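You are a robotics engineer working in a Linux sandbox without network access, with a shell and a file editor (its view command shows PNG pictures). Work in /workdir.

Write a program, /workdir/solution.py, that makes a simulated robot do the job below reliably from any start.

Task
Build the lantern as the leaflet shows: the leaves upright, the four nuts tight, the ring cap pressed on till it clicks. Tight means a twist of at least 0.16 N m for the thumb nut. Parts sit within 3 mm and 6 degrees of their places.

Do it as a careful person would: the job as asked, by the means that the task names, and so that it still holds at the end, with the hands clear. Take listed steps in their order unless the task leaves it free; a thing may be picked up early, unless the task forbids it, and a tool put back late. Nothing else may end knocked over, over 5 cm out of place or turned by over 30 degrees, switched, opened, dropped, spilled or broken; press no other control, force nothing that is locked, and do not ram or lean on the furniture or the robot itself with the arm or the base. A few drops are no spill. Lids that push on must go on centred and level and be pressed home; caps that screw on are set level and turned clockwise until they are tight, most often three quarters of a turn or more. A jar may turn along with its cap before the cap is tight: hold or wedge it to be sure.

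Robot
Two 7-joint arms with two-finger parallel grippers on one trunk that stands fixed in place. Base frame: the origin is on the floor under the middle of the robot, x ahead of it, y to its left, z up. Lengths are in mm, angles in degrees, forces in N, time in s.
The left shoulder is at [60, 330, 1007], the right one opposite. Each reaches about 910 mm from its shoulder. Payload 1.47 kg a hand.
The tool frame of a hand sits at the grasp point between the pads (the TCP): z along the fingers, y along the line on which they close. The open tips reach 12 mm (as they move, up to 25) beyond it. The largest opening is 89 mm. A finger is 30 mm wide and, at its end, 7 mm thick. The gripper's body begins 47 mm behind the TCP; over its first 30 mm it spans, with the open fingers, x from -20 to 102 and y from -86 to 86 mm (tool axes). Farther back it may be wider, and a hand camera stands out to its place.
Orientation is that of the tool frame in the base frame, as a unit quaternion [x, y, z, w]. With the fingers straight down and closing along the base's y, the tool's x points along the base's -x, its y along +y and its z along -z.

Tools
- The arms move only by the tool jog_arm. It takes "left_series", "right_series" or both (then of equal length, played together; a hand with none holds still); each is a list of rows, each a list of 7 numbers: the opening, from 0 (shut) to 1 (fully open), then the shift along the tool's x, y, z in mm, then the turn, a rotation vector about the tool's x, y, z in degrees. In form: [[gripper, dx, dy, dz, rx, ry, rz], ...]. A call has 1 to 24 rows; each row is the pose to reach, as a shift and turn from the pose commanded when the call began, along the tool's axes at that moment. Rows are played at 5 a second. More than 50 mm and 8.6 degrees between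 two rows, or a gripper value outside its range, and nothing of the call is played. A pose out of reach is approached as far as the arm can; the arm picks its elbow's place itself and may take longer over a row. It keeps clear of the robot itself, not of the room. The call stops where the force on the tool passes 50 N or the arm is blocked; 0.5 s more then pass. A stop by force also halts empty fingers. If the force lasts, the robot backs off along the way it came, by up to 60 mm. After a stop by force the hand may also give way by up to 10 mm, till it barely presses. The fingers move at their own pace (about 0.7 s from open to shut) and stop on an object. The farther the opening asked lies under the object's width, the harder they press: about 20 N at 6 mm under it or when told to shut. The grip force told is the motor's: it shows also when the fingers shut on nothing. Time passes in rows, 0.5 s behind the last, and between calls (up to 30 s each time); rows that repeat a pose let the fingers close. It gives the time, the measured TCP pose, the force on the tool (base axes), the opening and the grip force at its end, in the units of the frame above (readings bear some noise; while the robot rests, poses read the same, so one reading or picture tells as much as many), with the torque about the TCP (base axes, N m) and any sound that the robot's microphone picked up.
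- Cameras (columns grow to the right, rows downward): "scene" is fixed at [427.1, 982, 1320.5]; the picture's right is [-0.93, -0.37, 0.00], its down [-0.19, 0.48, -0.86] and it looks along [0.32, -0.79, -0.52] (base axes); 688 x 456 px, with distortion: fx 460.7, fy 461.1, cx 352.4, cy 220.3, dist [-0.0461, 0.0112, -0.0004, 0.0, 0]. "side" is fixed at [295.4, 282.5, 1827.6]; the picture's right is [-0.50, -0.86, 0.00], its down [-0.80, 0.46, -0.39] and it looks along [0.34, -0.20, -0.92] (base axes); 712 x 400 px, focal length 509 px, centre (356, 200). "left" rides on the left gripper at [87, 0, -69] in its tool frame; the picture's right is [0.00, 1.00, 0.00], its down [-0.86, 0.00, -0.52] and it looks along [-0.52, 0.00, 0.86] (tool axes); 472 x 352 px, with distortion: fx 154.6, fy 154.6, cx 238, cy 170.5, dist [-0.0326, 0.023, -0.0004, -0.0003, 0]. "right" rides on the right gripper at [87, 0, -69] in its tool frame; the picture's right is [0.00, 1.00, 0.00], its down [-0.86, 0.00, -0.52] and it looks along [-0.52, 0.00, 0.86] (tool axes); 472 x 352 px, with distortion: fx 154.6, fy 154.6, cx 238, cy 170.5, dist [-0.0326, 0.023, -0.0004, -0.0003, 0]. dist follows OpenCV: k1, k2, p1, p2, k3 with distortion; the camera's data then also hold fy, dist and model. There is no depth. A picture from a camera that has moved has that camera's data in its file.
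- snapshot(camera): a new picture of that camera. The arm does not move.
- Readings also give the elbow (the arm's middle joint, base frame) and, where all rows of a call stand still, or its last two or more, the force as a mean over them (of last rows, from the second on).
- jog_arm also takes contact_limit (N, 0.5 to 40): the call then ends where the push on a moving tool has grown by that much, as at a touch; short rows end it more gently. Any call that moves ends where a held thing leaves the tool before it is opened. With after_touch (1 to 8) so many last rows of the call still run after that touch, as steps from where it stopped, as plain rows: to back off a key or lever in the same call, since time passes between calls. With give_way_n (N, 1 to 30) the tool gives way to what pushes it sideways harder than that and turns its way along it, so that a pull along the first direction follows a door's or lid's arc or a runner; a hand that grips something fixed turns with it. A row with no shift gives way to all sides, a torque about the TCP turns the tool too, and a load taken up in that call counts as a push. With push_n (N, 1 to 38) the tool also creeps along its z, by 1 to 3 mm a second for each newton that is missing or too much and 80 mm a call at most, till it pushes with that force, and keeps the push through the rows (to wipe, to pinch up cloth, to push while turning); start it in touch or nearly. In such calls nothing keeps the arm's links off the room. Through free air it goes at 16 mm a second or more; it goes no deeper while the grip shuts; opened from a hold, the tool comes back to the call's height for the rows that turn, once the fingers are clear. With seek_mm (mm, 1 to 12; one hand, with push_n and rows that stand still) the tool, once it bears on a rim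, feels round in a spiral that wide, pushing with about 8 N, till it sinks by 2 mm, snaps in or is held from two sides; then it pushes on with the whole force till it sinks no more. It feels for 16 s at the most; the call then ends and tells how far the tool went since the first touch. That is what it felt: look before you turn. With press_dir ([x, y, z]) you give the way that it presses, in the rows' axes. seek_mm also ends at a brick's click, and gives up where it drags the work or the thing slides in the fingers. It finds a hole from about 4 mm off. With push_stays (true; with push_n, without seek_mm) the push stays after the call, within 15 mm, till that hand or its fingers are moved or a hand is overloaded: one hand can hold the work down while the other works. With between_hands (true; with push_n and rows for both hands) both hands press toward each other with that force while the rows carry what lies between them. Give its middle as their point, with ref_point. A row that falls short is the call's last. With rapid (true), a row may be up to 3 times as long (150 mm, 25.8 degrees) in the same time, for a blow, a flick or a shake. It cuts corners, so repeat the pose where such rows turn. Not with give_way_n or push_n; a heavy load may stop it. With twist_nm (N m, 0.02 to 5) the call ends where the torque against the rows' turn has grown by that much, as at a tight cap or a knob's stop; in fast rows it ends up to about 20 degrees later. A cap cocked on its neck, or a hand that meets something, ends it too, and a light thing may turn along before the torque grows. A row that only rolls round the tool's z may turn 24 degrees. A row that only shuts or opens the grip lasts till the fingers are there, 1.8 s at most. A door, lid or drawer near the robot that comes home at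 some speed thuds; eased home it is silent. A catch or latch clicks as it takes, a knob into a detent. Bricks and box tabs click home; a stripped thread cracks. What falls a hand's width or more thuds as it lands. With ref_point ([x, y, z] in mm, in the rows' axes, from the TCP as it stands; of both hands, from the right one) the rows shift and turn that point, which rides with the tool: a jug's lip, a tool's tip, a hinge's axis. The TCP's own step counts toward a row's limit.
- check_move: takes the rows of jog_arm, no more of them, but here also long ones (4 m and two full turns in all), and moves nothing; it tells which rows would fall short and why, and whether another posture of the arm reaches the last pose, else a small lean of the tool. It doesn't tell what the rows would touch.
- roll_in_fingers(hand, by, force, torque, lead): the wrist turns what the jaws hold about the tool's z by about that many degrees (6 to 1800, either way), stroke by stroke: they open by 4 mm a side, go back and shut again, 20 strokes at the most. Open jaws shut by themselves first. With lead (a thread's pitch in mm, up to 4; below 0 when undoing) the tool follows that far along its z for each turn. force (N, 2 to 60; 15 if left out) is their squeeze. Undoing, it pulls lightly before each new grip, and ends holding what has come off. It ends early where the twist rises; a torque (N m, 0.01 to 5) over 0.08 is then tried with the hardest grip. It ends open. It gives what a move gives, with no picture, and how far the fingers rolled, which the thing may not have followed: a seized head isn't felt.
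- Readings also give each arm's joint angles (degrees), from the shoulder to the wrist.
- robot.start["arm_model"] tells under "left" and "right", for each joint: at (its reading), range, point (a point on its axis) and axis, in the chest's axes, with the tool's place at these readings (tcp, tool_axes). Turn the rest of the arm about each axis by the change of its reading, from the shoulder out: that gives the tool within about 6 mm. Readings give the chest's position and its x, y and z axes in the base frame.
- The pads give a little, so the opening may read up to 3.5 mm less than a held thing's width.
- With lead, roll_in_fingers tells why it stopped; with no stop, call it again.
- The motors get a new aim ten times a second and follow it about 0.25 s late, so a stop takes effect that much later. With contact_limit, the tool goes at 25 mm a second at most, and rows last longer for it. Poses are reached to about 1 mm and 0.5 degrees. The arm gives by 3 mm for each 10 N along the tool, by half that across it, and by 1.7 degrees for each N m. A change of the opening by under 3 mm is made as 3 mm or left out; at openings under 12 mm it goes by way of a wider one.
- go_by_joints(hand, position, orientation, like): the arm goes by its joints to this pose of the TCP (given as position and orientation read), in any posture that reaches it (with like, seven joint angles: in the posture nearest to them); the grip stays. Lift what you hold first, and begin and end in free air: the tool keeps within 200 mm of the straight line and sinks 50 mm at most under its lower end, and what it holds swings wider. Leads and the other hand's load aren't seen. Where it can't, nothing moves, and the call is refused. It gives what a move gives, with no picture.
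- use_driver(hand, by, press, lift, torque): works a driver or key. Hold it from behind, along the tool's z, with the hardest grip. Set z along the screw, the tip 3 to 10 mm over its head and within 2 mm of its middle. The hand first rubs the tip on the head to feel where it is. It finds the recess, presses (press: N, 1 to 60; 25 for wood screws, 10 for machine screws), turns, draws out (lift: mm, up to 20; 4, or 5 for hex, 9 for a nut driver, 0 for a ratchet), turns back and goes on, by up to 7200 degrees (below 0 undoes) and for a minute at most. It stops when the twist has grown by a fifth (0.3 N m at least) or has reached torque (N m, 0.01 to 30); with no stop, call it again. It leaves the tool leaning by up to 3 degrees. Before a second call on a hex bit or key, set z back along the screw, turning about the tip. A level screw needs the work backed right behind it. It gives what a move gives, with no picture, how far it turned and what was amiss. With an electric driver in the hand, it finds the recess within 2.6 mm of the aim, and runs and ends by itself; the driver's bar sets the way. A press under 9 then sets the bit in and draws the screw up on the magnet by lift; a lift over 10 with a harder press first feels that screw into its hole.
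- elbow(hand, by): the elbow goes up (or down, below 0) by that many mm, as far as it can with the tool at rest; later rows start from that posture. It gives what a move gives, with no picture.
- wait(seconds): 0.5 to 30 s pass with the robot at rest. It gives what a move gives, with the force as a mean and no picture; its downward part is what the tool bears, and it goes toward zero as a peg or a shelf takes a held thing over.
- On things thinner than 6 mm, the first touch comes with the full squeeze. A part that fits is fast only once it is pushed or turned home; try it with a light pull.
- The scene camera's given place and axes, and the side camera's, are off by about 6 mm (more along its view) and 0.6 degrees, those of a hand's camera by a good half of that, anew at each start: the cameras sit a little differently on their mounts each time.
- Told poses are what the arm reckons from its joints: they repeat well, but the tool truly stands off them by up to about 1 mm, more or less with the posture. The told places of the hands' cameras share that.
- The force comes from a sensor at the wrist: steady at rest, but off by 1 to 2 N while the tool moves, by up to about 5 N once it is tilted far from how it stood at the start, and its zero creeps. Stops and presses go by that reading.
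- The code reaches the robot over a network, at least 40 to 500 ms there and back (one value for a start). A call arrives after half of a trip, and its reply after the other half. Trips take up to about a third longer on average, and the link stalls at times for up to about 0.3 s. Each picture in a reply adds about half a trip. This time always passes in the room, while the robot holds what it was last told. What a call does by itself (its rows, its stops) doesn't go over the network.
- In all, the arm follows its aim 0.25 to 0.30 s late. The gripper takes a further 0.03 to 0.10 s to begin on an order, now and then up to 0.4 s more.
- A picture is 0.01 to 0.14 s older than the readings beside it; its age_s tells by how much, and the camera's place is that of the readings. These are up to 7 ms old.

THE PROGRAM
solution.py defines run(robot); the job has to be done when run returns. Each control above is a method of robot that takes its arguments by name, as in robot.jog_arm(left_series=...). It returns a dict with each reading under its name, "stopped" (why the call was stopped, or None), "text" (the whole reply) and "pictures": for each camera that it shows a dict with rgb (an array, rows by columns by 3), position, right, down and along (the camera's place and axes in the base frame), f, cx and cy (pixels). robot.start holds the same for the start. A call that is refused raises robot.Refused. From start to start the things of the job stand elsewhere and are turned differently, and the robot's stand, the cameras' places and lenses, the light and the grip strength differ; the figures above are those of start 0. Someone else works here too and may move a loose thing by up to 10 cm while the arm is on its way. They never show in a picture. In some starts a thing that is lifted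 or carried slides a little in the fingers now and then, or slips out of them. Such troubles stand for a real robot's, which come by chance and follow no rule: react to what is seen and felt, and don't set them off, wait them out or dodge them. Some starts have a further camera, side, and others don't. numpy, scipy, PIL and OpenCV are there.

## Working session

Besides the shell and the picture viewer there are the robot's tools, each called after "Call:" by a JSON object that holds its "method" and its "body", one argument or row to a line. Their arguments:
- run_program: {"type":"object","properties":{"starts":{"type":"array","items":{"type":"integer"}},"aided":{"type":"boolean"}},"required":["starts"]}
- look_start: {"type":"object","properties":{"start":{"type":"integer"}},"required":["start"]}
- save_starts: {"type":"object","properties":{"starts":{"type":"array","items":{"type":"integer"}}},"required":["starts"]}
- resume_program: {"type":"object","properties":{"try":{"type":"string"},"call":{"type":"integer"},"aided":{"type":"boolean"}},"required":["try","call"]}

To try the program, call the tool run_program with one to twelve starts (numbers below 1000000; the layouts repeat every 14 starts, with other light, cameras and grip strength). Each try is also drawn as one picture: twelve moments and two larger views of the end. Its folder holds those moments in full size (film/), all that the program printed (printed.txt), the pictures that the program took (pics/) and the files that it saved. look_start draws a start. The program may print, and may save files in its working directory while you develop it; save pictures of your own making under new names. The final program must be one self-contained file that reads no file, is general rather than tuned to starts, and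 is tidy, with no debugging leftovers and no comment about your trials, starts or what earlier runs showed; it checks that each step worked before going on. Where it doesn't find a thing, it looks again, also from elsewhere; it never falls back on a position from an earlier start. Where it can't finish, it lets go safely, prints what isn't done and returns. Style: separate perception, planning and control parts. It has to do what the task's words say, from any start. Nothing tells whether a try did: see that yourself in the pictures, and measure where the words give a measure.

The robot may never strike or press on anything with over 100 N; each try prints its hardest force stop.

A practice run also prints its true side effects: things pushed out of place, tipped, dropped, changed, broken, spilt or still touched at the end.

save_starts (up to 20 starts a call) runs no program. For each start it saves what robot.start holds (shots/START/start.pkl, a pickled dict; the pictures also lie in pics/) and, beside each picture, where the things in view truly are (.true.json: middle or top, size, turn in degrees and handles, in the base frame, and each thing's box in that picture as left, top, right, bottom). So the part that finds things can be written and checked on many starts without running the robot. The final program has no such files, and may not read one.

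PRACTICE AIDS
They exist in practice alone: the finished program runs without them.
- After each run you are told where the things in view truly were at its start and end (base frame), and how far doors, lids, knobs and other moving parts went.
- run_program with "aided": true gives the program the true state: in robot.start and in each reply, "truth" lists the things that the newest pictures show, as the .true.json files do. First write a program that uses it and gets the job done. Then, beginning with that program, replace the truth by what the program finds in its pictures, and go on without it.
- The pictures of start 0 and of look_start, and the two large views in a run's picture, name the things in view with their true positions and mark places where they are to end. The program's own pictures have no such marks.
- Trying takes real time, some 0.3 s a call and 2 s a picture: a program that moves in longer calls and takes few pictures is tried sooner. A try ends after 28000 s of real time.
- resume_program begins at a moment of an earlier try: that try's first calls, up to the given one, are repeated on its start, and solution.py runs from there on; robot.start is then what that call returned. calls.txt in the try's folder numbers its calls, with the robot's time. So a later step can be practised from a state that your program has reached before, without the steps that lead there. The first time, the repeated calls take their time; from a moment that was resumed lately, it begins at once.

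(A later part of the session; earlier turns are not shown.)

```bash
cd /workdir && cat src/30_find.py
```

```text
# ======================================================================================
# Perception: finding the parts and the free table top
# ======================================================================================

WHOLE_TABLE = ((420, 1020), (-720, 860))


class Overhead:
    """What the views agree on in level slices of the room, on a grid seen from above."""

    def __init__(self, views, known, window=WHOLE_TABLE, cell=3.0):
        self.views, self.cell, self.layers, self.slices = views, cell, {}, {}
        self.masks = [view.uncovered(known) for view in views]
        self.x, self.y = np.meshgrid(*(np.arange(low, high, cell) for low, high in window), indexing="ij")

    def slice(self, height):
        """For each view: the cells that it shows, their pixels and the points themselves."""
        if height not in self.slices:
            points = np.stack([self.x.ravel(), self.y.ravel(), np.full(self.x.size, TABLE + height)], 1)
            self.slices[height] = []
            for view, mask in zip(self.views, self.masks):
                near = np.flatnonzero(np.linalg.norm(points - view.pose[:3, 3], axis=1) < 3.6 * view.focal[0])
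                pixels, inside = view.project(points[near])
                inside &= view.read(mask, pixels) > 0.5
                self.slices[height].append((view, near[inside], pixels[inside].astype(np.float32), points[near[inside]]))
        return self.slices[height]

    def layer(self, feature, height, along=None):
        """Mean over the views of a material's map, or of the strength of edges that run `along`."""
        key = (feature, height, along)
        if key not in self.layers:
            total, count = np.zeros((2, self.x.size), np.float32)
            for view, cells, pixels, points in self.slice(height):
                count[cells] += 1
                if along is None:
                    total[cells] += view.read(view.map(feature), pixels)
                    continue
                u, v = unit(view.project(points + along)[0] - pixels).T
                xx, xy, yy = view.read(view.map("tensor"), pixels).T
                lengthwise = np.maximum(xx * u * u + 2 * xy * u * v + yy * v * v, 0)
                crosswise = np.maximum(xx + yy - lengthwise, 0)
                total[cells] += ramp(np.sqrt(crosswise) - np.sqrt(lengthwise), 1.0, 6.0 if feature == "faint edge" else 12.0)
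            self.layers[key] = (total / (count + 0.5)).reshape(self.x.shape)
        return self.layers[key]

    def match(self, probes, rest):
        """Score of a part at each cell, if it stands as the pose `rest` does at the origin."""
        score = np.zeros(self.x.shape, np.float32)
        for feature, weight, samples in probes:
            points = apply(rest, samples[:, :3])
            for point, tangent in zip(points, samples[:, 3:6] @ rest[:3, :3].T):
                along = None
                if feature.endswith("edge"):
                    heading = round(np.degrees(np.arctan2(tangent[1], tangent[0])) / 15) * 15 % 180
                    along = tuple(UP if abs(tangent[2]) > 0.7 else direction(heading))
                shift = np.float32([[1, 0, -point[1] / self.cell], [0, 1, -point[0] / self.cell]])
                layer = self.layer(feature, round(point[2] / 2) * 2, along)
                score += weight / len(points) * cv2.warpAffine(layer, shift, layer.shape[::-1])
        return score

    def candidates(self, probes, rests, count, spacing):
        """The best places, as pairs of (score, pose)."""
        best, which, found = np.full(self.x.shape, -9.0), np.zeros(self.x.shape, int), []
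        for k, rest in enumerate(rests):
            score = self.match(probes, rest)
            best, which = np.maximum(score, best), np.where(score > best, k, which)
        for _ in range(count):
            i = np.unravel_index(best.argmax(), best.shape)
            found.append((float(best[i]), shifted(rests[which[i]], (self.x[i], self.y[i], TABLE))))
            best[np.hypot(self.x - self.x[i], self.y - self.y[i]) < spacing] = -9
        return found


def ring(radius, z):
    return circle_samples(z * UP, radius, 1e3)


def square(half, z, pitch=40):
    corners = [np.array([a * half, b * half, z], float) for a, b in CORNERS]
    return np.vstack([line_samples(corners[k - 1], corners[k], pitch, UP) for k in range(4)])


def stroke(a, b, pitch):
    return line_samples(np.array(a, float), np.array(b, float), pitch, UP)


def flanks(x, y, length):
    """Two lines along a part's axis, one on either side."""
    return np.vstack([stroke((x, side * y, 0), (x, side * y, length), length / 5) for side in (-1, 1)])


def plate_probes(z):
    return [("wood", 0.3, square(64, z)), ("wood", 0.3, square(73, z)),
            ("wood", -0.3, square(81, z)), ("wood", -0.3, square(90, z))]


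# For each kind: what should (weight above 0) and should not show at points of its frame.
PROBES = {
    "base": plate_probes(22) + [("wood", 0.4, ring(20, 22))],
    "roof": plate_probes(10) + [("copper", 0.4, ring(28, 22))],
    "post": [("hole", 1.0, ring(1, 124)), ("hole", -1.0, ring(8, 124)), ("wood", 0.4, ring(8, 124)),
             ("edge", 0.4, square(12, 124, 8))],
    "pane": [("edge", 0.4, stroke((-49, 0, 118), (49, 0, 118), 10)),
             ("edge", 0.2, stroke((-49.5, 0, 34), (-49.5, 0, 114), 25)),
             ("edge", 0.2, stroke((49.5, 0, 34), (49.5, 0, 114), 25)),
             ("leaf", 0.3, stroke((-24, 0, 54), (24, 0, 54), 10)), ("amber", 0.1, stroke((-49, 0, 94), (49, 0, 94), 14))],
    "dish": [("brass", 0.6, ring(23, 20)), ("brass", 0.4, ring(12, 10)), ("brass", -1.0, ring(37, 10))],
    "cap": [("copper", 1.0, ring(17, 10)), ("copper", -1.0, ring(35, 10))],
    "nut": [("brass", 1.0, ring(7, 14)), ("brass", -1.0, ring(20, 10))],
    "candle": [("faint edge", 0.8, ring(20.6, 70)), ("faint edge", -0.5, ring(12, 70)), ("table", 0.3, ring(12, 70)),
               ("light", 0.5, ring(15, 70)), ("table", -0.1, ring(30, 70))],
}
# The same for the big parts when they have fallen; those that lie on their side have x pointing down.
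FALLEN_PROBES = {
    "pane": PROBES["pane"],
    "post": [("wood", 0.8, stroke((0, 0, -8), (0, 0, 133), 20)), ("wood", -0.65, flanks(0, 22, 125)),
             ("wood", -0.15, np.vstack([ring(1, z)[:2] for z in (-15, 140)])), ("edge", 0.5, flanks(-12, 12, 125))],
    "candle": [("faint edge", 0.5, flanks(0, 21, 70)), ("faint edge", -0.25, flanks(-10, 0, 70)),
               ("faint edge", 0.2, np.vstack([stroke((-16, -14, z), (-16, 14, z), 7) for z in (0, 70)])),
               ("light", 0.3, flanks(-20, 0, 70)), ("table", 0.2, flanks(-10, 0, 70))],
}
# For each kind: by how much it may be tipped about its y when it has come to rest after a fall.
LEANS = {"post": (90, 80, 100, 70, 110, 55, 125), "pane": (10, -10, 22, -22), "candle": (90,),
         "dish": (90, 180), "nut": (48, 90, 180), "cap": (45, 110)}
PANE_SLANTS = (8, -8, 18, -18, 28, -28)
# For each kind: the least score and the least support with which it counts as found.
ENOUGH = {"base": (0.5, 0.5), "roof": (0.5, 0.5), "post": (0.5, 0.45), "pane": (0.35, 0.35),
          "dish": (0.35, 0.45), "cap": (0.35, 0.45), "nut": (0.3, 0.4), "candle": (0.3, 0.3)}
FREEDOM = {kind: ON_TABLE if SHAPES[kind].symmetry else (15, 15, 0, 0, 0, 0) for kind in PROBES}
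FREEDOM.update(post=(15, 15, 0, 0.5, 0.5, 15), pane=(15, 15, 0, 1, 1, 15))
ASKEW = (15, 15, 6, 10, 10, 15)
# The hand that is about to take a pane sees it edge-on.
PANE_EDGE_ON = (0, 3, 0, 1, 0, 2)


def freedom_of(part):
    return ON_TABLE if part.fallen else FREEDOM[part.kind]


def rack_under(part):
    """The piece of its rack that a racked part stands in."""
    return Part(part.kind + " rack", upright(*part.xy, TABLE, yaw_of(part.pose)))


def standing_poses(kind, height):
    yaws = {"base": range(0, 90, 4), "roof": range(0, 90, 4), "post": range(0, 90, 15), "pane": range(0, 180, 4)}
    return [upright(0, 0, height, yaw) for yaw in yaws.get(kind, [0])]


def fallen_poses(kind, height):
    yaws = {"pane": range(0, 180, 5), "post": range(0, 180, 9), "candle": range(0, 180, 9)}.get(kind, range(0, 360, 30))
    tips = [(0, lean, 0) for lean in LEANS[kind]] + [(slant, 0, 0) for slant in PANE_SLANTS if kind == "pane"]
    return [SHAPES[kind].resting(turn((0, 0, yaw)) @ turn(tip), height) for tip in tips for yaw in (yaws if tip[1] < 180 else [0])]


def around(xy, reach):
    return tuple((centre - reach, centre + reach) for centre in xy)


def overlap(a, b):
    """Whether two parts would stand in each other."""
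    return any(solid.gap(apply(inverse(q.pose) @ p.pose, [s.hull().mean(0) for s in p.shape.solids])).min() < 8
               for p, q in ((a, b), (b, a)) for solid in q.shape.solids)


def sunk_in(part, others):
    """How deep a part would lie in the table or in other parts."""
    skin = apply(part.pose, part.shape.skin)
    return -min([skin[:, 2].min() - TABLE] + [solid.gap(apply(inverse(other.pose), skin)).min()
                                              for other in others for solid in other.shape.solids])


def amber_share(views, pane, scenery):
    """How much of a pane's face is amber, in the views that face it."""
    points, values = apply(pane.pose, [(x, 0, z) for x in range(-40, 41, 20) for z in range(30, 111, 20)]), []
    for view in views:
        if abs(unit(view.pose[:3, 3] - pane.middle) @ pane.pose[:3, 1]) > 0.25:
            seen = view.sees(points, view.obstacles(scenery))
            values += list(view.read(view.map("amber"), view.project(points)[0])[seen])
    return sum(values) / max(len(values), 10)


def standing_over(things, height):
    """What of the things reaches over this height above the table."""
    remains = []
    for thing in things:
        solids = [s for s in thing.shape.solids if apply(thing.pose, s.hull())[:, 2].max() > TABLE + height + 2]
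        if solids:
            remains.append(Part(thing.kind, thing.pose, Shape(solids)))
    return remains


def candidates(views, kind, count, known, height=0.0, window=WHOLE_TABLE):
    """Pairs of (score, part) for parts of a kind that may stand at `height` in what the known things leave unexplained."""
    known = standing_over(known, height)
    overhead = Overhead(views, known, window, 2.0 if kind == "post" else 3.0)
    places = overhead.candidates(PROBES[kind], standing_poses(kind, height), count + 3, 25)
    return [(score, Part(kind, where)) for score, where in places
            if score >= ENOUGH[kind][0] and not any(overlap(Part(kind, where), other) for other in known)]


def fallen_candidates(views, kind, count, known, height, window):
    """Pairs of (score, parts), where the parts are ways in which a fallen one may lie at one place.
    The small kinds show by their colour alone, in whatever way they lie."""
    overhead = Overhead(views, standing_over(known, height), window, 4.0)
    if kind in FALLEN_PROBES:
        return [(score, [Part(kind, where @ pose(along * UP)) for along in (0, -8, 8)]) for score, where in
                overhead.candidates(FALLEN_PROBES[kind], fallen_poses(kind, height), count, 30)]
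    return [(score, [Part(kind, shifted(rest, (*where[:2, 3], TABLE))) for rest in fallen_poses(kind, height)])
            for score, where in overhead.candidates(PROBES[kind], standing_poses(kind, height), count, 25)]


def nearest_views(views, point, count=6):
    showing = [view for view in views if view.project(point[None], 10)[1][0]]
    return sorted(showing, key=lambda view: np.linalg.norm(view.pose[:3, 3] - point))[:count]


def settle_fallen(views, trials, scenery):
    """Of ways in which a fallen part may lie, the one that the pictures bear out best: its support, and the part."""
    views = nearest_views(views, trials[0].middle, 8)
    for part in trials:
        fit(views, {part: ASKEW if part.kind in FALLEN_PROBES else ON_TABLE}, scenery, (5, 3, 1.5))
    part = max(trials, key=lambda trial: support(views, trial, scenery))
    if part.kind == "candle":
        orient_candle(views, part, scenery)
    return settle(views, part, scenery, askew=True), part


def settle(views, part, scenery, askew=False):
    """Fit a part that is placed roughly; `askew`, it may also lean or rest higher, if the pictures show
    that clearly. Gives its support."""
    if part.kind == "cap":
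        orient_cap(views, part, scenery)
    trials = []
    for freedom, handicap in ((freedom_of(part), 0), (ASKEW, 0.12))[:1 + askew]:
        fit(views, {part: freedom}, scenery, (3, 2, 1.5))
        trials.append((support(views, part, scenery) - handicap, part.pose))
    backing, part.pose = max(trials, key=lambda trial: trial[0])
    return backing


def surest(sightings, wanted, proven=True):
    """The best parts, of triples (score, support, part), that don't stand in each other."""
    parts = []
    for _, backing, part in sorted(sightings, key=lambda sighting: -sighting[0] - sighting[1]):
        if proven: log('  sighting', part.kind, np.r_[part.middle, lean_of(part.pose)], 'score %.2f sup %.2f' % (_, backing))  # dev
        if backing >= ENOUGH[part.kind][1] * proven and len(parts) < wanted and not any(overlap(part, other) for other in parts):
            parts.append(part)
    return parts


def confirm(views, part, scenery, freedom=None, reaches=(3, 2, 1.5)):
    """Fit a part where it is expected. It keeps its old pose if the pictures don't bear the new one out."""
    expected = part.pose
    fit(views, {part: freedom or freedom_of(part)}, scenery, reaches)
    backing = support(views, part, scenery)
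    log('  confirm', part.kind, p6(part.pose), 'moved', part.pose[:3, 3] - expected[:3, 3], 'sup %.2f' % backing)  # dev
    if backing < ENOUGH[part.kind][1]:
        part.pose = expected
    return backing >= ENOUGH[part.kind][1]


def groove_evidence(views, post, scenery):
    """For the four faces of a post: how much darker their middle is than their sides, and how well that is seen."""
    darkness, weight = np.zeros(4), np.zeros(4)
    heights, offsets = np.linspace(25, 115, 10), np.array([-8, -6.5, -1.5, 0, 1.5, 6.5, 8])
    for view in views:
        where, obstacles = post.pose_in(view.tools), view.obstacles(dict.fromkeys([post, *scenery]))
        eye = apply(inverse(where), view.pose[:3, 3])
        for face in range(4):
            normal = direction(90 * face)
            local = 12 * normal + heights[:, None, None] * UP + offsets[None, :, None] * np.cross(UP, normal)
            points = apply(where, local.reshape(-1, 3))
            pixels = view.project(points)[0].reshape(len(heights), -1, 2)
            lengthwise = unit(np.gradient(pixels[:, 3], axis=0))
            span = np.abs(((pixels[:, -1] - pixels[:, 0]) * lengthwise[:, ::-1] * (1, -1)).sum(1))
            rows = view.sees(points, obstacles, post).reshape(len(heights), -1).all(1) & (span > 4)
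            if eye @ normal > 20 and rows.any():
                light = view.read(view.map("light"), pixels[rows])
                dip = np.minimum(light[:, :2].max(1), light[:, 5:].max(1)) - light[:, 2:5].min(1)
                w = np.minimum(span[rows] - 3, 8) / 80
                darkness[face] += w @ np.clip(dip, 0, 0.4)
                weight[face] += w.sum()
    return darkness / np.maximum(weight, 1e-6), weight


def orient_post(views, post, scenery):
    """Turn the post's frame so that its grooves face +x and +y; gives the lead over the next best way."""
    darkness, weight = groove_evidence(views, post, scenery)
    grooved = np.clip((darkness - 0.11) / 0.08, -1, 1) * np.minimum(weight, 1)
    merit = grooved + np.roll(grooved, -1)
    post.pose = post.pose @ upright(0, 0, 0, 90 * merit.argmax())
    return merit.max() - np.sort(merit)[-2]


def orient_cap(views, cap, scenery):
    """Turn the cap's frame so that its ring stands as it does in the pictures."""
    trials = [Part("cap", cap.pose @ upright(0, 0, 0, yaw)) for yaw in range(0, 180, 6)]
    scenery = [part for part in scenery if part is not cap]
    cap.pose = max(trials, key=lambda trial: support(views, trial, scenery)).pose


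def wick_evidence(views, candle, scenery):
    """Above 0 if the wick shows against the candle's top, below 0 if that is seen bare."""
    wick, total = np.vstack([ring(r, z)[:, :3] for r in (0.6, 1.8, 3) for z in (71, 72.5, 74)]), 0
    for view in views:
        sight = apply(inverse(candle.pose), view.pose[:3, 3]) - 70 * UP
        before_top = (wick[:, 2] - 70) * np.hypot(sight[0], sight[1]) < 12 * sight[2]
        points = apply(candle.pose, wick[before_top])
        darkness = view.read(view.map("thin and dark"), view.project(points)[0])[view.sees(points, view.obstacles(scenery))]
        if len(darkness):
            total += (min(darkness.max(), 0.12) - 0.04) * len(darkness) / np.linalg.norm(sight) ** 3
    log('  wick', total * 1e4)  # dev
    return total


def orient_candle(views, candle, scenery):
    """Turn the frame of a lying candle so that its top is at the end where the wick shows."""
    ways = Part("candle", candle.pose), Part("candle", candle.shape.flipped(candle.pose))
    candle.pose = max(ways, key=lambda way: wick_evidence(views, way, scenery)).pose


class TableTop:
    """The table's edges, and how high the things stand that are no part of the job."""

    def __init__(self, views, parts):
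        overhead = Overhead(views, parts, cell=4.0)
        self.origin, self.cell, x, y = np.array([overhead.x[0, 0], overhead.y[0, 0]]), overhead.cell, overhead.x, overhead.y
        spots = np.array([part.xy for part in parts])
        across, along = (overhead.layer("faint edge", 0, tuple(direction(heading))) for heading in (90, 0))
        self.front = self.edge(across, x, y, spots[:, 0].min() - 10, spots[:, 1])
        self.right = self.edge(along, y, x, spots[:, 1].min() - 10, [self.front[0] + 20, self.front[0] + 400])
        self.left = self.edge(along, -y, x, -spots[:, 1].max() - 10, [self.front[0] + 20, self.front[0] + 400])
        paper = ndimage.binary_opening((overhead.layer("paper", 0) > 0.3) & (x > self.front[0] + 150)
                                       & (self.inside(np.stack([x, y], -1)) > 10), iterations=2)
        leaflet = np.zeros(x.shape, np.uint8)
        if paper.any():
            labels = ndimage.label(ndimage.binary_dilation(paper, iterations=4))[0]
            cells = np.argwhere(paper & (labels == np.bincount(labels[paper]).argmax()))
            cv2.fillConvexPoly(leaflet, cv2.convexHull(cells[:, ::-1].astype(np.int32)), 1)
            leaflet = np.maximum.accumulate(leaflet, axis=0)
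        leaflet[x > 1000] = 1
        self.leaflet = (ndimage.distance_transform_edt(1 - leaflet) - ndimage.distance_transform_edt(leaflet)) * self.cell

    def edge(self, strength, depth, run, limit, extent):
        """The line depth = offset + slope * run, short of `limit`, along which the edges are strongest."""
        cells = (run > np.min(extent)) & (run < np.max(extent)) & (depth < limit)
        best = (0.0, limit - 10, 0.0)
        for slope in np.linspace(-0.12, 0.12, 25):
            bins = np.round((limit + 150 - depth[cells] + slope * run[cells]) / self.cell).astype(int)
            votes = np.bincount(np.maximum(bins, 0), strength[cells], minlength=1)
            best = max(best, (votes.max(), limit + 150 - votes.argmax() * self.cell, slope))
        return best[1:]

    def inside(self, points):
        """How far points lie within the table's edges."""
        x, y = points[..., 0], points[..., 1]
        return np.min([depth - offset - slope * run for (offset, slope), depth, run in
                       ((self.front, x, y), (self.right, y, x), (self.left, -y, x))], 0)

    def leaflet_gap(self, points):
        """How far points keep from the leaflet, which leans back from its foot."""
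        cells = ((points[:, :2] - self.origin) / self.cell).T
        from_foot = ndimage.map_coordinates(self.leaflet, cells, order=1, mode="nearest")
        return 0.9 * from_foot + 0.4 * (points[:, 2] - TABLE)
```

```bash
cd /workdir && cat src/35_scene.py src/70_job.py
```

```text
# ======================================================================================
# Perception: the state of the job
# ======================================================================================

SEARCH_ORDER = ("roof", "post", "pane", "dish", "cap", "nut", "candle")
OUT_OF_REACH = 900.0
NEARLY_STILL = (2, 2, 0, 0, 0, 1)
NEAR_ITS_SEAT = (1, 1, 4, 0.5, 0.5, 3)
OTHER_ARM = (0.8, 0.8, 0.8, 0.15, 0.15, 0.15)
SIDE_ON = 0.6


def in_hand_freedom(kind, swung=False):
    """How far a held part may be off."""
    return 3 if swung else 1.2, 0.3, 1 if swung else 0.15, 0.1, 4 if swung else 0.1, 3 if kind in ("roof", "cap") else 0.1


def side_share(tool, eye):
    """How squarely what a hand holds is seen from the side: 1 along the line on which the fingers close, 0 across it."""
    return abs(unit((eye[:3, 3] - tool[:3, 3]) * (1, 1, 0)) @ tool[:3, 1])


class Scene:
    """What is known to stand on the table: the lantern as far as it is built, the loose parts and the racks."""

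    def __init__(self):
        self.lantern, self.table, self.loose, self.racks = None, None, [], []
        self.open_seats = {kind: list(seats) for kind, seats in SEATS.items()}
        self.calibrated = False

    def parts(self):
        return [part for part in (self.lantern, *self.loose) if part]

    def things(self):
        return self.parts() + self.racks

    def supply(self, kind):
        return [part for part in self.loose if part.kind == kind]

    def small(self):
        return [part for part in self.loose if part.kind in SMALL]

    def lacking(self, kind):
        return len(self.open_seats[kind]) - len(self.supply(kind))

    def next_kind(self):
        return next((kind for kind, seats in self.open_seats.items() if seats), None)

    def top(self):
        """The height of the highest thing that may stand on the table."""
        return TABLE + (self.lantern.shape.height if self.lantern else ROD_TOP)

    def seat_under(self, part, tolerance=2.5):
        """The open seat on which a loose part rests, or None."""
        for seat in self.open_seats[part.kind] if self.lantern else ():
            goal = raised(self.lantern.pose @ seat, RESTS_AT.get(part.kind, 0) / 2)
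            if distance(part.pose, goal) < tolerance + RESTS_AT.get(part.kind, 0) / 2:
                return seat
        return None

    def add_to_lantern(self, part, seat):
        self.loose.remove(part)
        self.open_seats[part.kind] = [other for other in self.open_seats[part.kind] if distance(other, seat) > 1]
        self.lantern.shape = self.lantern.shape.joined(part.shape, seat)

    def update(self, views):
        """Bring all of this up to date with views of the whole table. Gives what deserves a closer look."""
        if not self.calibrated:
            self.calibrate(views)
        scenery = self.things()
        self.loose = [part for part in self.loose if self.seat_under(part, 30) is None and confirm(views, part, scenery)]
        self.find_lantern(views)
        leads = [part for kind in filter(self.lacking, SEARCH_ORDER) for part in self.search(views, kind)]
        parts = self.parts()
        if parts:
            fit(views, {part: freedom_of(part) for part in parts}, self.racks, (2, 1.5),
                {view: ARM_SLACK for view in views}, calibrate=not self.calibrated)
        if self.calibrated:
            return leads
        if self.lantern:
            self.table, self.calibrated = TableTop(views, self.things()), True
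        return []

    def calibrate(self, views):
        """A first fit of the cameras' seats, on the two big plates."""
        for camera in {view.camera for view in views}:
            camera.offset = np.eye(4)
            learn_table_tint(camera, [view for view in views if view.camera is camera])
        plates = []
        for kind in ("roof", "base"):
            plates += [part for _, part in candidates(views, kind, 1, plates)[:1]]
        if plates:
            fit(views, {part: ON_TABLE for part in plates}, (), (8, 5, 3, 2), calibrate=True)
        self.lantern = next((part for part in plates if part.kind == "base"), None)
        self.loose, self.racks = [part for part in plates if part.kind == "roof"], []

    def find_lantern(self, views):
        """Tells whether the views show the lantern, where it was or elsewhere."""
        others = self.loose + self.racks
        if self.lantern and confirm(views, self.lantern, others):
            return True
        plate, height = ("base", 0) if self.open_seats["roof"] else ("roof", ROOF_FOOT)
        trials = []
        for _, where in Overhead(views, others).candidates(PROBES[plate], standing_poses(plate, height), 2, 25):
            for yaw in range(0, 360, 90):
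                trial = Part("base", raised(where, -height) @ upright(0, 0, 0, yaw), self.lantern and self.lantern.shape)
                if confirm(views, trial, others):
                    turned = abs(wrap(yaw_of(trial.pose) - yaw_of((self.lantern or trial).pose)))
                    trials.append((support(views, trial, others) - turned / 3000, trial))
        if trials:
            found = max(trials, key=lambda pair: pair[0])[1]
            self.lantern = self.lantern or found
            self.lantern.pose = found.pose
        return bool(trials)

    def search(self, views, kind):
        """Look for the lacking parts of a kind: posts and panes in their rack, the others on the table.
        Once the work is under way, they may be anywhere. Gives those that are found; if they are too few,
        also the likeliest of the doubtful ones."""
        sightings = self.seen_in_rack(views, kind) if kind in RACKED else []
        if self.calibrated or kind not in RACKED:
            sightings += self.seen_standing(views, kind)
        if self.calibrated and kind in LEANS:
            sightings += self.seen_fallen(views, kind)
        if self.calibrated and kind == self.next_kind():
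            sightings += self.seen_on_seats(views, kind)
        sightings = [each for each in sightings if self.on_table(each[2])
                     and (kind != "pane" or amber_share(views, each[2], self.things()) > 0.7)]
        found = surest(sightings, self.lacking(kind))
        self.loose += found
        self.racks += [rack_under(part) for part in found if abs(part.pose[2, 3] - TABLE - RACK_FLOOR) < 1 and kind in RACKED]
        return found + surest(sightings, len(found) + 2 if self.lacking(kind) else 0, proven=False)

    def on_table(self, part):
        foot = np.array([[*part.middle[:2], TABLE]])
        return not self.table or min(self.table.inside(foot)[0], self.table.leaflet_gap(foot)[0], OUT_OF_REACH - foot[0, 0]) > 0

    def seen_in_rack(self, views, kind):
        """Like the next three, this gives sightings: triples of (score, support, part)."""
        return [(score, settle(views, part, self.things() + [rack_under(part)], self.calibrated), part)
                for _, first in candidates(views, kind, 1, self.parts(), RACK_FLOOR)[:1]
                for score, part in candidates(views, kind, self.lacking(kind), self.parts(), RACK_FLOOR, around(first.xy, 190))]

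    def seen_standing(self, views, kind):
        return [(score, settle(views, part, self.things(), self.calibrated), part)
                for height, window in (self.floors() if self.calibrated else [(0, WHOLE_TABLE)])
                for score, part in candidates(views, kind, self.lacking(kind), self.things(), height, window)]

    def seen_fallen(self, views, kind):
        floors = self.floors() + [(RACK_FLOOR, window) for height, window in self.floors() if height == RACK_THICK and kind == "pane"]
        places = [(score, trials) for height, window in floors
                  for score, trials in fallen_candidates(views, kind, 12, self.parts(), height, window)
                  if score > 0.2 and self.on_table(trials[0]) and not any(overlap(trials[0], part) for part in self.parts())]
        places.sort(key=lambda place: -place[0])
        sightings = [(score, *settle_fallen(views, trials, self.things())) for score, trials in places[:8 if kind in RACKED else 4]]
        return [each for each in sightings if sunk_in(each[2], self.parts()) < 5]

    def seen_on_seats(self, views, kind):
        sightings = []
        for seat in self.open_seats[kind]:
            part = Part(kind, raised(self.lantern.pose @ seat, RESTS_AT.get(kind, 0)))
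            fit(views, {part: NEAR_ITS_SEAT}, self.things(), (3, 2, 1.5))
            backing = support(views, part, self.things(), kind == "post")
            sightings.append((backing, backing, part))
        return sightings

    def floors(self):
        """Pairs of (height, window) for the table and for the other level tops that a part may stand on."""
        tops = []
        for thing in self.things():
            for top in (s for s in thing.shape.solids if isinstance(s, Box) and s.half[:2].min() > 30):
                middle = apply(thing.pose, top.centre + top.half * UP)
                if all(np.linalg.norm((middle - other) * (1, 1, 50)) > 110 for other in tops):
                    tops.append(middle)
        return [(0, WHOLE_TABLE)] + [(round(z - TABLE), around((x, y), 150)) for x, y, z in tops]

    def gauge(self, own, watching, load, shaken):
        """Fit a held part and the lantern together, in the view from the holding hand and in those from
        the other one. A post or pane counts as held fast unless a view from its side shows that it has swung;
        if it has been `shaken`, that need show less clearly. Gives the support of both."""
        views, start, axes, scenery = [own] + watching, load.pose, load.own_axes(), self.things()
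        slack = {view: OTHER_ARM for view in watching}
        before = self.lantern.pose  # dev
        fit(views, {self.lantern: NEARLY_STILL}, scenery, (5, 3, 1.5), slack)
        trials, from_side = [], any(side_share(own.tools[load.hand], view.pose) > SIDE_ON for view in watching)
        for swing in (None, 0, -6, 6) if load.kind in RACKED and from_side else (None,):
            load.pose = start @ axes @ pose(rotation=turn((0, swing or 0, 0))) @ inverse(axes)
            freedom = in_hand_freedom(load.kind, swing is not None)
            fit(views, {load: freedom}, scenery, (4, 2, 1.5))
            handicap = 0 if swing is None else 0.03 if shaken else 0.15
            trials.append((support(views, load, scenery) - handicap, freedom, load.pose))
        _, freedom, load.pose = max(trials, key=lambda trial: trial[0])
        fit(views, {load: freedom, self.lantern: NEARLY_STILL}, scenery, (2, 1.5), slack)
        backing = [support(views, part, scenery) for part in (load, self.lantern)]
        log('  gauge', np.argmax([t[0] for t in trials]), 'part', p6(inverse(axes) @ inverse(start) @ load.pose @ axes), 'base', p6(inverse(before) @ self.lantern.pose), 'sup', np.array(backing), np.array([t[0] for t in trials]))  # dev
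        return backing

    def seen_on_seat(self, views, part, seat):
        """Whether the views show a part in its place on the lantern."""
        part.pose = self.lantern.pose @ seat
        scenery = self.things()
        fit(views, {self.lantern: NEARLY_STILL}, scenery, (2, 1.5), {view: OTHER_ARM for view in views[1:]})
        part.pose = self.lantern.pose @ seat
        fit(views, {part: (0.5, 0.5, 0.5, 0.3, 0.3, 1)}, scenery, (3, 2, 1.5))
        log('  on_seat', p6(inverse(self.lantern.pose @ seat) @ part.pose), 'sup %.2f' % support(views, part, scenery, part.kind == 'post'))  # dev
        return support(views, part, scenery, part.kind == "post") > 0.25


# ======================================================================================
# The job
# ======================================================================================

ATTEMPTS = 6
MOST_DETOURS = 6
MOST_CLOSE_LOOKS = 5
WORTH_A_TOW = 20.0
CLEAR_LEAD = 0.5


class Job:
    """The leaflet's steps, each tried anew after a fresh look if it fails."""

    def __init__(self, robot):
        self.robot, self.scene = robot, Scene()
        self.rig = Rig(robot, self.scene)
        self.handling = Handling(self.rig)
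        self.survey, self.studied, self.lost_at = [], set(), None

    def build(self):
        for hand in self.rig.hands:
            hand.swing_to(hand.arm.park)
        self.persist(self.bring_base_in)
        while self.scene.next_kind():
            self.persist(self.fit_one, self.scene.next_kind())
        self.rig.park_both()

    def persist(self, step, *arguments):
        for attempts_left in reversed(range(ATTEMPTS)):
            try:
                checkpoint(self, step.__name__, arguments)  # dev
                if not self.survey:
                    self.take_stock()
                return step(*arguments)
            except (Trouble, self.robot.Refused) as trouble:
                log('TROUBLE', repr(trouble))  # dev
                self.survey = []
                if not attempts_left:
                    raise

    def take_stock(self):
        """Find the lantern and all parts that are still needed, looking from elsewhere while one is lacking."""
        self.clear_hands()
        scene, views, examined = self.scene, [], []
        for _ in range(3):
            views += self.rig.survey()
            self.follow_up(scene.update(views), views, examined)
            if scene.lantern and not any(scene.lacking(kind) for kind in SEATS):
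                break
            if self.lost_at is not None:
                views += self.rig.look_at(self.lost_at)
                self.lost_at = None
        if not scene.lantern:
            raise Trouble("the base isn't to be found")
        self.survey, self.lost_at = views, None
        log('STOCK', 'base', p6(scene.lantern.pose), {k: scene.lacking(k) for k in SEATS if scene.lacking(k)}, 't', self.rig.hands[1].reply['t'])  # dev
        stock_log(self, views)  # dev

    def follow_up(self, leads, views, examined):
        """Look closely at parts that seem to be at new places, and judge them anew. Adds to `views` and `examined`."""
        while leads and len(examined) < MOST_CLOSE_LOOKS:
            part = leads.pop(0)
            if all(np.linalg.norm(part.middle - place) > 35 for place in examined):
                log('EXAMINE', part.kind, part.middle, 'lean %.0f' % lean_of(part.pose))  # dev
                views += self.rig.examine(part)
                examined.append(part.middle)
                self.scene.loose = [other for other in self.scene.loose if other is not part]
                if self.scene.lacking(part.kind):
                    leads = self.scene.search(views, part.kind) + [lead for lead in leads if lead.kind != part.kind or lead in self.scene.loose]

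    def study(self, parts):
        """Take a closer look at the first of these posts or panes and at those beside it: where just they stand,
        and where the grooves are."""
        parts = [part for part in parts if distance(part.pose, parts[0].pose) < 200]
        middle, scenery = np.array([*np.mean([part.xy for part in parts], 0), TABLE + 70]), self.scene.things()
        views = list(self.survey)
        for count in (3, 5):
            views += self.rig.look_at(middle, count)
            fit(views, {part: freedom_of(part) for part in parts}, scenery, (2, 1.5), {view: ARM_SLACK for view in views})
            leads = [orient_post(views, part, scenery) for part in parts if part.kind == "post"]
            log('  leads', np.array(leads))  # dev
            if min(leads, default=1) > CLEAR_LEAD:
                break
        self.studied.update(parts)

    def choose_tow(self, needed_only):
        """The best tow of the base that a hand can make, with the arm and its hold; None if the base may stay."""
        scene, arms = self.scene, self.rig.arms
        racked = {kind: [part.pose[:3, 3] for part in scene.supply(kind) or [scene.lantern]] for kind in RACKED}
        suppliers = {kind: min(arms, key=lambda arm: arm.range_to(racked[kind]).max()) for kind in RACKED}
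        now = site_cost(scene.lantern.pose, arms, suppliers, scene.table)
        if needed_only and now < np.inf:
            return None
        tows = plan_tows(scene.lantern, arms, suppliers, self.rig.planning_space(scene.lantern, *scene.small()), scene.small())
        log('SITE', now, 'best', tows and tows[0][0], len(tows))  # dev
        for cost, tow in tows[:40]:
            grip = cost + WORTH_A_TOW < now and plan_rod_grip(arms, self.rig.planning_space(), scene.lantern, tow)
            if grip:
                return (tow, *grip)
        if now == np.inf:
            raise Trouble("the base can't be brought within reach")
        return None

    def bring_base_in(self):
        """Draw the base to where the hands reach all of its seats, unless it stands there already."""
        towed_once = False
        for _ in range(MOST_DETOURS):
            choice = self.choose_tow(needed_only=towed_once)
            if not choice:
                return
            if self.clear_lane(choice[0]):
                self.handling.tow(*choice)
                towed_once = True
            self.take_stock()
        raise Trouble("the base doesn't come within reach")

    def clear_lane(self, tow):
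        """Put the small parts aside that are in the way of a tow. If one has fallen, see to that first and tell
        that the lane isn't clear yet."""
        parts = tow.in_the_way(self.scene.small())
        fallen = [part for part in parts if part.fallen]
        if self.stand_one_up(fallen) or self.drag_one_clear(fallen):
            return False
        for part in parts:
            plan = not part.fallen and plan_aside(Planner(self.rig.arms, self.rig.planning_space(part), part), tow.room)
            if plan:
                self.handling.carry(plan)
            elif self.drag_one_clear([part]):
                return False
            else:
                raise Trouble(f"the {part.kind} can't be put aside")
        return True

    def fit_one(self, kind):
        """Mount one more part of a kind. What has fallen is stood up first."""
        scene = self.scene
        for _ in range(MOST_DETOURS):
            if not scene.open_seats[kind]:
                return
            for part in scene.supply(kind):
                if scene.seat_under(part) is not None:
                    return self.handling.finish(part, scene.seat_under(part))
            if not self.stand_one_up(scene.supply(kind)):
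                if self.mount_one(kind):
                    return
                if not self.drag_one_clear(scene.supply(kind)):
                    break
            self.take_stock()
        raise Trouble(f"there is no way to bring the {kind} to its place" if scene.supply(kind) else f"no {kind} is to be found")

    def stand_one_up(self, parts):
        """Stand a fallen one of these parts up, or get it one step nearer to that. Tells whether one could be taken."""
        for part in parts:
            plan = part.fallen and part.kind in RIGHTINGS and plan_righting(self.rig.arms, self.rig.planning_space(part), part)
            if plan:
                self.handling.turn_over(plan)
                return True
        return False

    def drag_one_clear(self, parts):
        """Slide one of these parts, which the fingers can't get round, out into the open. Tells whether there was one."""
        for part in parts:
            plan = (part.fallen or part.kind in ("nut", "dish")) and plan_drag(self.rig.arms, self.rig.planning_space(part), part)
            if plan:
                self.handling.drag(part, *plan)
                return True
        return False

    def mount_one(self, kind):
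        """Mount a part that stands, by way of a spot on the table if one grip won't do. Tells whether there was a way."""
        scene, fitting = self.scene, FITTINGS[kind]
        parts = [part for part in scene.supply(kind) if not part.fallen]
        while kind in RACKED and not self.studied.issuperset(parts):
            self.study([part for part in parts if part not in self.studied])
        for relays_made in range(3 if parts else 0):
            planners = [Planner(self.rig.arms, self.rig.planning_space(part), part) for part in parts]
            goals = [scene.lantern.pose @ seat for seat in scene.open_seats[kind]]
            i, j, plan = pair_up(planners, goals, fitting)
            relay = None if plan and relays_made else plan_relay(planners[i], goals[j], fitting, plan)
            if relay:
                self.handling.carry(relay)
            elif plan:
                self.handling.mount(plan)
                return True
        return False

    def clear_hands(self):
        """Put back what is still held, and park both hands."""
        for hand in self.rig.hands:
            hand.refresh()
            if hand.load and hand.width < GRIPS[hand.load.kind].width / 2:
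                self.scene.loose.remove(hand.load)
                hand.load, self.lost_at = None, np.array([*hand.at[:2, 3], TABLE + 20])
        for hand in self.rig.hands:
            if hand.load:
                self.handling.put_back(hand)
        self.rig.park_both()

    def withdraw(self):
        """Get the hands empty and clear when the job can't go on. Tells whether they are."""
        for attempt in range(3):
            try:
                for hand in self.rig.hands:
                    if hand.load and attempt:
                        self.handling.abandon(hand)
                self.clear_hands()
                return True
            except (Trouble, self.robot.Refused):
                continue
        return False

    def left_to_do(self):
        return ", ".join(f"{len(seats)} x {kind}" for kind, seats in self.scene.open_seats.items() if seats) or "nothing"


def run(robot):
    job = Job(robot)
    try:
        job.build()
        print("The lantern is built.")
    except (Trouble, robot.Refused) as trouble:
        print(f"Stopped: {trouble}. Not mounted: {job.left_to_do()}.")
        if not job.withdraw():
            print("The hands aren't clear of the table.")
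```

```bash
cd /workdir && sed -n 1,330p src/40_plan.py
```

```text
# ======================================================================================
# Planning: what the arms reach, and what they would touch
# ======================================================================================

WRIST_BACK, WRIST_ASIDE, FOREARM_RADIUS, ARM_SPAN = 247.0, 76.0, 63.0, 642.0
MOST_TWIST, ARMS_APART = 160.0, 140.0


def heading_of(T):
    return float(np.degrees(np.arctan2(T[0, 1], -T[1, 1])))


class Arm:
    """The joints of one arm, from the robot's own model."""

    def __init__(self, start, side):
        model = start["arm_model"][side]
        chest = pose(start["chest position"], np.array(start["chest axes"]).T)
        self.side, self.zero = side, np.array(model["at"])
        self.low, self.high = np.array(model["range"]).T
        self.points, self.axes = apply(chest, model["point"]), unit(np.array(model["axis"]) @ chest[:3, :3].T)
        self.tool = chest @ pose(model["tcp"], np.array(model["tool_axes"]).T)
        self.shoulder = self.points[0]
        self.park = tool_pose((420, 430 * np.sign(self.shoulder[1]), 1050), 0)

    def forward(self, angles):
        """The tool's pose, and a point and the direction of each joint's axis."""
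        T, points, axes = np.eye(4), [], []
        for point, axis, change in zip(self.points, self.axes, angles - self.zero):
            points.append(apply(T, point))
            axes.append(T[:3, :3] @ axis)
            R = turn(axis * change)
            T = T @ pose(point - R @ point, R)
        return T @ self.tool, np.array(points), np.array(axes)

    def posture(self, goal):
        """Joint angles for a pose with the elbow straight up and the last joint in mid-range."""
        sense = self.axes[0][2]
        angles = np.array([sense * self.bearing(goal), 15, 0, 100, 0, 55, -sense * self.twist(goal)])
        for _ in range(40):
            T, points, axes = self.forward(angles)
            miss = np.r_[(goal[:3, 3] - T[:3, 3]) / 300, np.radians(turn_vector(goal[:3, :3] @ T[:3, :3].T))]
            J = np.vstack([np.cross(axes, T[:3, 3] - points).T / 300, axes.T])
            J[:, 2] = 0
            step = J.T @ np.linalg.solve(J @ J.T + 1e-3 * np.eye(6), miss)
            angles = np.clip(angles + np.degrees(step) / max(1, np.abs(step).max() / 0.3), self.low + 2, self.high - 2)
        return angles

    def attains(self, T):
        """Whether the joints' ranges allow this pose."""
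        reached = self.forward(self.posture(T))[0]
        return distance(reached, T) < 3 and angle_between(reached, T) < 1

    def range_to(self, points):
        return np.linalg.norm(np.asarray(points)[..., :2] - self.shoulder[:2], axis=-1)

    def bearing(self, T):
        return float(np.degrees(np.arctan2(T[1, 3] - self.shoulder[1], T[0, 3] - self.shoulder[0])))

    def twist(self, T):
        return wrap(heading_of(T) - self.bearing(T))

    def wrist(self, T):
        """Where the forearm ends: behind the tool, and off its axis toward the shoulder."""
        behind = T[:3, 3] - WRIST_BACK * T[:3, 2]
        inward = self.shoulder - behind
        return behind + WRIST_ASIDE * unit(inward - (inward @ T[:3, 2]) * T[:3, 2])

    def spare(self, T):
        """By how much the arm could stretch beyond this pose."""
        return ARM_SPAN - np.linalg.norm(self.wrist(T) - self.shoulder)

    def footprint(self, T):
        """Points along the arm as it is seen from above."""
        wrist = T[:3, 3] - WRIST_BACK * T[:3, 2]
        return np.vstack([np.linspace(self.shoulder, wrist, 12), np.linspace(wrist, T[:3, 3], 6),
                          apply(T, [HAND_CAMERA.centre])])[:, :2]

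    def within_reach(self, T):
        while self.spare(T) < -0.5:
            T = shifted(T, self.spare(T) * direction(self.bearing(T)))
        return T

    def blend(self, A, B, step=42.0, swing=8.0):
        """Poses after A on the straight way to B; the wrist never turns through the end of its range."""
        first, last = (self.bearing(T) + self.twist(T) for T in (A, B))
        lean_a, lean_b = turn((0, 0, -first)) @ A[:3, :3], turn((0, 0, -last)) @ B[:3, :3]
        change = turn_vector(lean_a.T @ lean_b)
        n = int(np.ceil(max(1, distance(A, B) / step, (abs(last - first) + np.linalg.norm(change)) / swing)))
        return [pose(A[:3, 3] + s * (B[:3, 3] - A[:3, 3]), turn((0, 0, first + s * (last - first))) @ lean_a @ turn(s * change))
                for s in np.arange(1, n + 1) / n]


class Space:
    """The things that stand on the table, and the arms with their tools at `stances`, as obstacles to a hand."""

    def __init__(self, things, table, stances):
        self.table, self.footprints = table, {arm: arm.footprint(T) for arm, T in stances.items()}
        self.points = np.vstack([apply(thing.pose, thing.shape.skin) for thing in things] or [np.zeros((0, 3))])

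    def clearance(self, arm, T, opening, load=None):
        """The least gap to the hand, its forearm and a load, which is a shape and its pose in the tool frame."""
        solids = gripper_solids(opening) + [HAND_CAMERA, Box((0, 0, -WRIST_BACK), (55, 55, 50))]
        corners, wrist = apply(T, np.vstack([solid.hull() for solid in solids])), arm.wrist(T)
        gaps = [self.table.leaflet_gap(corners).min(), 10 * (corners[:, 2].min() - TABLE), wrist[2] - FOREARM_RADIUS - TABLE,
                apply(T, HAND_CAMERA.hull())[:, 2].min() - TABLE]
        points = self.points[self.points[:, 2] > corners[:, 2].min() - 60]
        local = apply(inverse(T), points)
        local = local[(np.abs(local[:, :2]) < 140).all(1)]
        gaps += [solid.gap(local).min(initial=40) for solid in solids]
        forearm = unit(arm.shoulder - wrist)
        nearest = wrist + np.clip((points - wrist) @ forearm, 0, 400)[:, None] * forearm
        gaps.append(np.linalg.norm(points - nearest, axis=1).min(initial=200) - FOREARM_RADIUS)
        own = arm.footprint(T)
        gaps += [np.linalg.norm(own[:, None] - theirs, axis=2).min() - ARMS_APART
                 for other, theirs in self.footprints.items() if other is not arm]
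        if load:
            shape, where = load[0], T @ load[1]
            local = apply(inverse(where), self.points)
            local = local[np.linalg.norm(local, axis=1) < np.hypot(shape.radius, shape.height) + 40]
            gaps += [solid.gap(local).min(initial=40) for solid in shape.solids]
            gaps.append(self.table.leaflet_gap(apply(where, shape.hull)).min())
        return min(gaps)

    def route(self, arm, A, B, opening, load=None, berths=(20,)):
        """A way from A over the things to B, as two lists of poses: till over B, and down to it. Or None.
        Away from its ends it gives the things the first of these berths that it can."""
        hanging = np.vstack([[0, 0, 25]] + ([apply(load[1], load[0].hull)] if load else []))
        drop = max(-(hanging @ T[2, :3]).min() for T in (A, B))
        ends = [(T[:2, 3], min(self.clearance(arm, T, opening, load) - 2, 0)) for T in (A, B)]
        margin = lambda T: min(gap + 0.2 * np.linalg.norm(T[:2, 3] - xy) for xy, gap in ends)
        for berth, height in itertools.product(berths, (200, 245, 290, 150, 100) if load else (190, 240, 290)):
            z = max(TABLE + height + drop, A[2, 3], B[2, 3])
            corners = [A, raised(A, z - A[2, 3]), raised(B, z - B[2, 3]), B]
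            up, across, down = ([arm.within_reach(T) for T in arm.blend(P, Q, 25)] for P, Q in zip(corners, corners[1:]))
            if all(self.clearance(arm, T, opening, load) >= min(berth, margin(T)) for T in up + across + down):
                return up + across, down[:-1] + [B]
        return None


# ======================================================================================
# Planning: grips, and who carries what
# ======================================================================================

class Grip:
    """How a kind of part is taken: across what width, between which heights over its foot, from which sides,
    how much wider the fingers open, and how far it is lifted before it goes anywhere."""

    def __init__(self, width, tip_height, top, heading_step, play, lift):
        self.width, self.tip_height, self.top = width, tip_height, top
        self.headings, self.opening, self.lift = range(0, 360, heading_step), width + play, lift
        self.depth = top - tip_height

    def tool(self, heading, tilt):
        """The tool's pose in the part's frame. The line of contact passes through the middle of the pads."""
        T, sine = tool_pose((0, 0, 0), heading, tilt), np.sin(np.radians(tilt))
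        aside = np.clip(0.5 * min(self.depth, 35) * sine, -10, 10)
        tip = (self.tip_height + (15 - abs(aside)) * abs(sine)) * UP
        return shifted(T, tip + aside * T[:3, 0] - tip_reach(self.width) * T[:3, 2])


GRIPS = {
    "base": Grip(6, 130, ROD_TOP, 15, 24, 6),
    "dish": Grip(54, 7.5, 20, 15, 18, 25),
    "candle": Grip(42, 38, 70, 15, 22, 25),
    "post": Grip(24, 89, POST_HEIGHT, 90, 16, 28),
    "pane": Grip(3, 85, PANE_HEIGHT, 180, 19, 28),
    "roof": Grip(36, 35, CHIMNEY_TOP, 15, 24, 25),
    "nut": Grip(23, 3.5, NUT_HEIGHT, 15, 19, 25),
    "cap": Grip(48, 2.0, 9, 36, 22, 25),
}
TILTS = (0, 6, -6, 12, -12, 18, 24, 30, 36, 42, 48)


class Fitting:
    """How a kind of part goes on: how high over its seat it meets the lantern, from how high it is brought down,
    by what steps it may be turned there, with which tilts of the hand, how far off its seat it is sure to bear
    on the entry (along and across the pads), up to what height it counts as seated, and how high it rests
    before it is screwed or pressed home."""

    def __init__(self, entry, rise, symmetry, tilts=TILTS, aside=None, play=2.5, rests_at=0.0):
        self.entry, self.rise, self.symmetry, self.tilts = entry, rise, symmetry, tilts
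        self.aside, self.play, self.rests_at = aside, play, rests_at


FITTINGS = {
    "dish": Fitting(POCKET, 165, 15, (0,), (0, 5)),
    "candle": Fitting(16, 160, 15, (0,), (0, 5), play=8),
    "post": Fitting(ROD_TOP - POST_FOOT, ROD_TOP - POST_FOOT + 16, 360, aside=(6.5, 6.5)),
    "pane": Fitting(ROOF_FOOT - BASE_THICK, ROD_TOP - BASE_THICK + 8, 180, aside=(0, 7), play=8),
    "roof": Fitting(ROD_TOP - ROOF_FOOT, ROD_TOP - ROOF_FOOT + 24, 90, aside=(0, 9)),
    "nut": Fitting(ROD_TOP - ROOF_FOOT - ROOF_THICK, 24, 15, (0,), (0, 5), rests_at=RESTS_AT["nut"]),
    "cap": Fitting(STUD_TOP - CHIMNEY_TOP, 30, 90, (0, 6, 12), rests_at=RESTS_AT["cap"]),
}
ON_THE_TABLE = Fitting(0, 45, 15, play=40)
IN_THE_RACK = Fitting(RACK_THICK - RACK_FLOOR, 50, 180, play=5)
AWKWARD = 42.0


class Carry:
    """A plan: `arm` takes `part` with the tool at `hold` in the part's frame and brings it to `goal`."""

    def __init__(self, cost, arm, part, hold, goal, opening):
        self.cost, self.arm, self.part, self.hold, self.goal, self.opening = cost, arm, part, hold, goal, opening

    def has_route(self, space, hover):
        """Whether there is a way for the part from where it is lifted to that height over its goal."""
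        grip = GRIPS[self.part.kind]
        lifted = raised(self.part.pose @ self.hold, grip.lift)
        hovering = self.arm.within_reach(raised(self.goal @ self.hold, hover))
        return bool(space.route(self.arm, lifted, hovering, grip.width, (self.part.shape, inverse(self.hold))))


def look_height(part):
    """How far over its grip the hand stops for a last look at a part."""
    return 55 if part.fallen else part.shape.height - GRIPS[part.kind].tip_height + 20


def hover_height(part, fitting):
    """How far over its seat a carried part comes to a halt: so high that no slide in the fingers lets it strike."""
    return max(fitting.rise, fitting.entry + GRIPS[part.kind].depth)


def visit_cost(arm, space, T, opening, rise):
    """How awkward it is to come down to the pose T from `rise` above it; infinite if it can't be done."""
    spare, twist = min(arm.spare(T), arm.spare(raised(T, rise))), abs(arm.twist(T))
    if spare < 0 or twist > MOST_TWIST:
        return np.inf
    gap, climb = np.inf, max(rise, TABLE + ROD_TOP - T[2, 3])
    for height in np.linspace(0, climb, int(climb / 40) + 2):
        gap = min(gap, space.clearance(arm, arm.within_reach(raised(T, height)), opening))
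        if gap < 2:
            return np.inf
    return 0.4 * max(30 - spare, 0) + 0.02 * max(150 - spare, 0) + 0.03 * twist + 1.5 * max(15 - gap, 0)


class Planner:
    """Plans the carrying of one part; it remembers what each way of taking and of putting it costs."""

    def __init__(self, arms, space, part):
        self.arms, self.space, self.part, self.grip, self.costs = arms, space, part, GRIPS[part.kind], {}

    def cost(self, arm, where, heading, tilt, rise):
        key = (arm, where.tobytes(), heading % 360, tilt)
        if key not in self.costs:
            self.costs[key] = visit_cost(arm, self.space, where @ self.grip.tool(heading, tilt), self.grip.opening, rise)
        return self.costs[key]

    def carry(self, goal, fitting):
        """The best way to bring the part to `goal`, or None."""
        part, grip, options = self.part, self.grip, []
        for tilt, arm in itertools.product(fitting.tilts, self.arms):
            if options and min(option.cost for option in options) < 0.5 * abs(tilt) + 4:
                break
            for heading in grip.headings:
                take = self.cost(arm, part.pose, heading, tilt, look_height(part)) + 0.5 * abs(tilt)
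                for yaw in range(0, 360, fitting.symmetry) if take < np.inf else ():
                    cost = take + self.cost(arm, goal, heading + yaw, tilt, fitting.rise)
                    if cost < np.inf:
                        options.append(Carry(cost, arm, part, grip.tool(heading, tilt), goal @ upright(0, 0, 0, yaw), grip.opening))
        options.sort(key=lambda option: option.cost)
        return next((option for option in options[:12] if option.has_route(self.space, hover_height(part, fitting))), None)


def pair_up(planners, goals, fitting):
    """Share the parts out among the goals. Gives the pair to begin with, as two indices, and its plan or None."""
    plans = [[planner.carry(goal, fitting) for goal in goals] for planner in planners]
    costs = np.array([[plan.cost if plan else 1e3 for plan in row] for row in plans])
    i, j = min(zip(*linear_sum_assignment(costs)), key=lambda pair: costs[pair])
    return i, j, plans[i][j]


def free_spots(arms, space, radius, near, keep_out=None):
    """Places on the table where a part of that radius is easy to take again, those close to `near` first."""
    spots = np.array([(x, y, TABLE) for x in range(480, 800, 15) for y in range(-660, 760, 15)], float)
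    ranges = np.min([arm.range_to(spots) for arm in arms], 0)
    good = (space.table.inside(spots) > radius + 20) & (space.table.leaflet_gap(spots) > radius + 50) & (ranges < 685)
    if keep_out:
        good &= keep_out(spots) > radius + 8
    room = np.full(len(spots), 100.0)
    for above, margin in ((0, 18), (45, 40)):
        points = space.points[space.points[:, 2] >= TABLE + above, :2]
        if len(points):
            room = np.minimum(room, KDTree(points).query(spots[:, :2])[0] - radius - margin)
    cost = np.linalg.norm(spots[:, :2] - near, axis=1) + 8 * np.maximum(30 - room, 0)
    chosen = []
    for spot in spots[good & (room > 0)][cost[good & (room > 0)].argsort()]:
        if all(np.linalg.norm(spot - other) > 40 for other in chosen):
            chosen.append(spot)
    return [pose(spot) for spot in chosen]


def plan_relay(planner, goal, fitting, direct):
    """A plan to set a part down where it can be taken anew and brought to `goal`.
    None if there is none, or if the `direct` plan is about as good."""
    if direct and direct.cost < AWKWARD:
        return None
    options, kind = [], planner.part.kind
    for spot in free_spots(planner.arms, planner.space, planner.part.shape.radius, goal[:2, 3])[:25] if kind != "pane" else ():
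        first = planner.carry(spot, ON_THE_TABLE)
        second = first and Planner(planner.arms, planner.space, Part(kind, first.goal)).carry(goal, fitting)
        if second and (not direct or second.cost + 0.3 * first.cost < direct.cost - 12):
            options.append((first.cost + second.cost, first))
        if len(options) == 4:
            break
    return min(options, key=lambda option: option[0])[1] if options else None


def plan_aside(planner, keep_out):
    """A plan to set a part down nearby, where `keep_out` leaves room, or None."""
    spots = free_spots(planner.arms, planner.space, planner.part.shape.radius, planner.part.xy, keep_out)
    plans = itertools.islice(filter(None, (planner.carry(spot, ON_THE_TABLE) for spot in spots)), 3)
    return min(plans, key=lambda plan: plan.cost, default=None)


def plan_set_down(arm, space, load, near):
    """Poses on the table where an arm can stand the part that it holds, the handiest first."""
    hold, opening = inverse(load.pose), GRIPS[load.kind].opening
    for spot in free_spots([arm], space, load.shape.radius, near):
        goals = [spot @ upright(0, 0, 0, yaw) for yaw in range(0, 360, 30)]
        costs = [visit_cost(arm, space, goal @ hold, opening, look_height(load)) for goal in goals]
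        if min(costs) < AWKWARD:
            yield goals[np.argmin(costs)]


# ======================================================================================
# Planning: standing a fallen part up
# ======================================================================================
```

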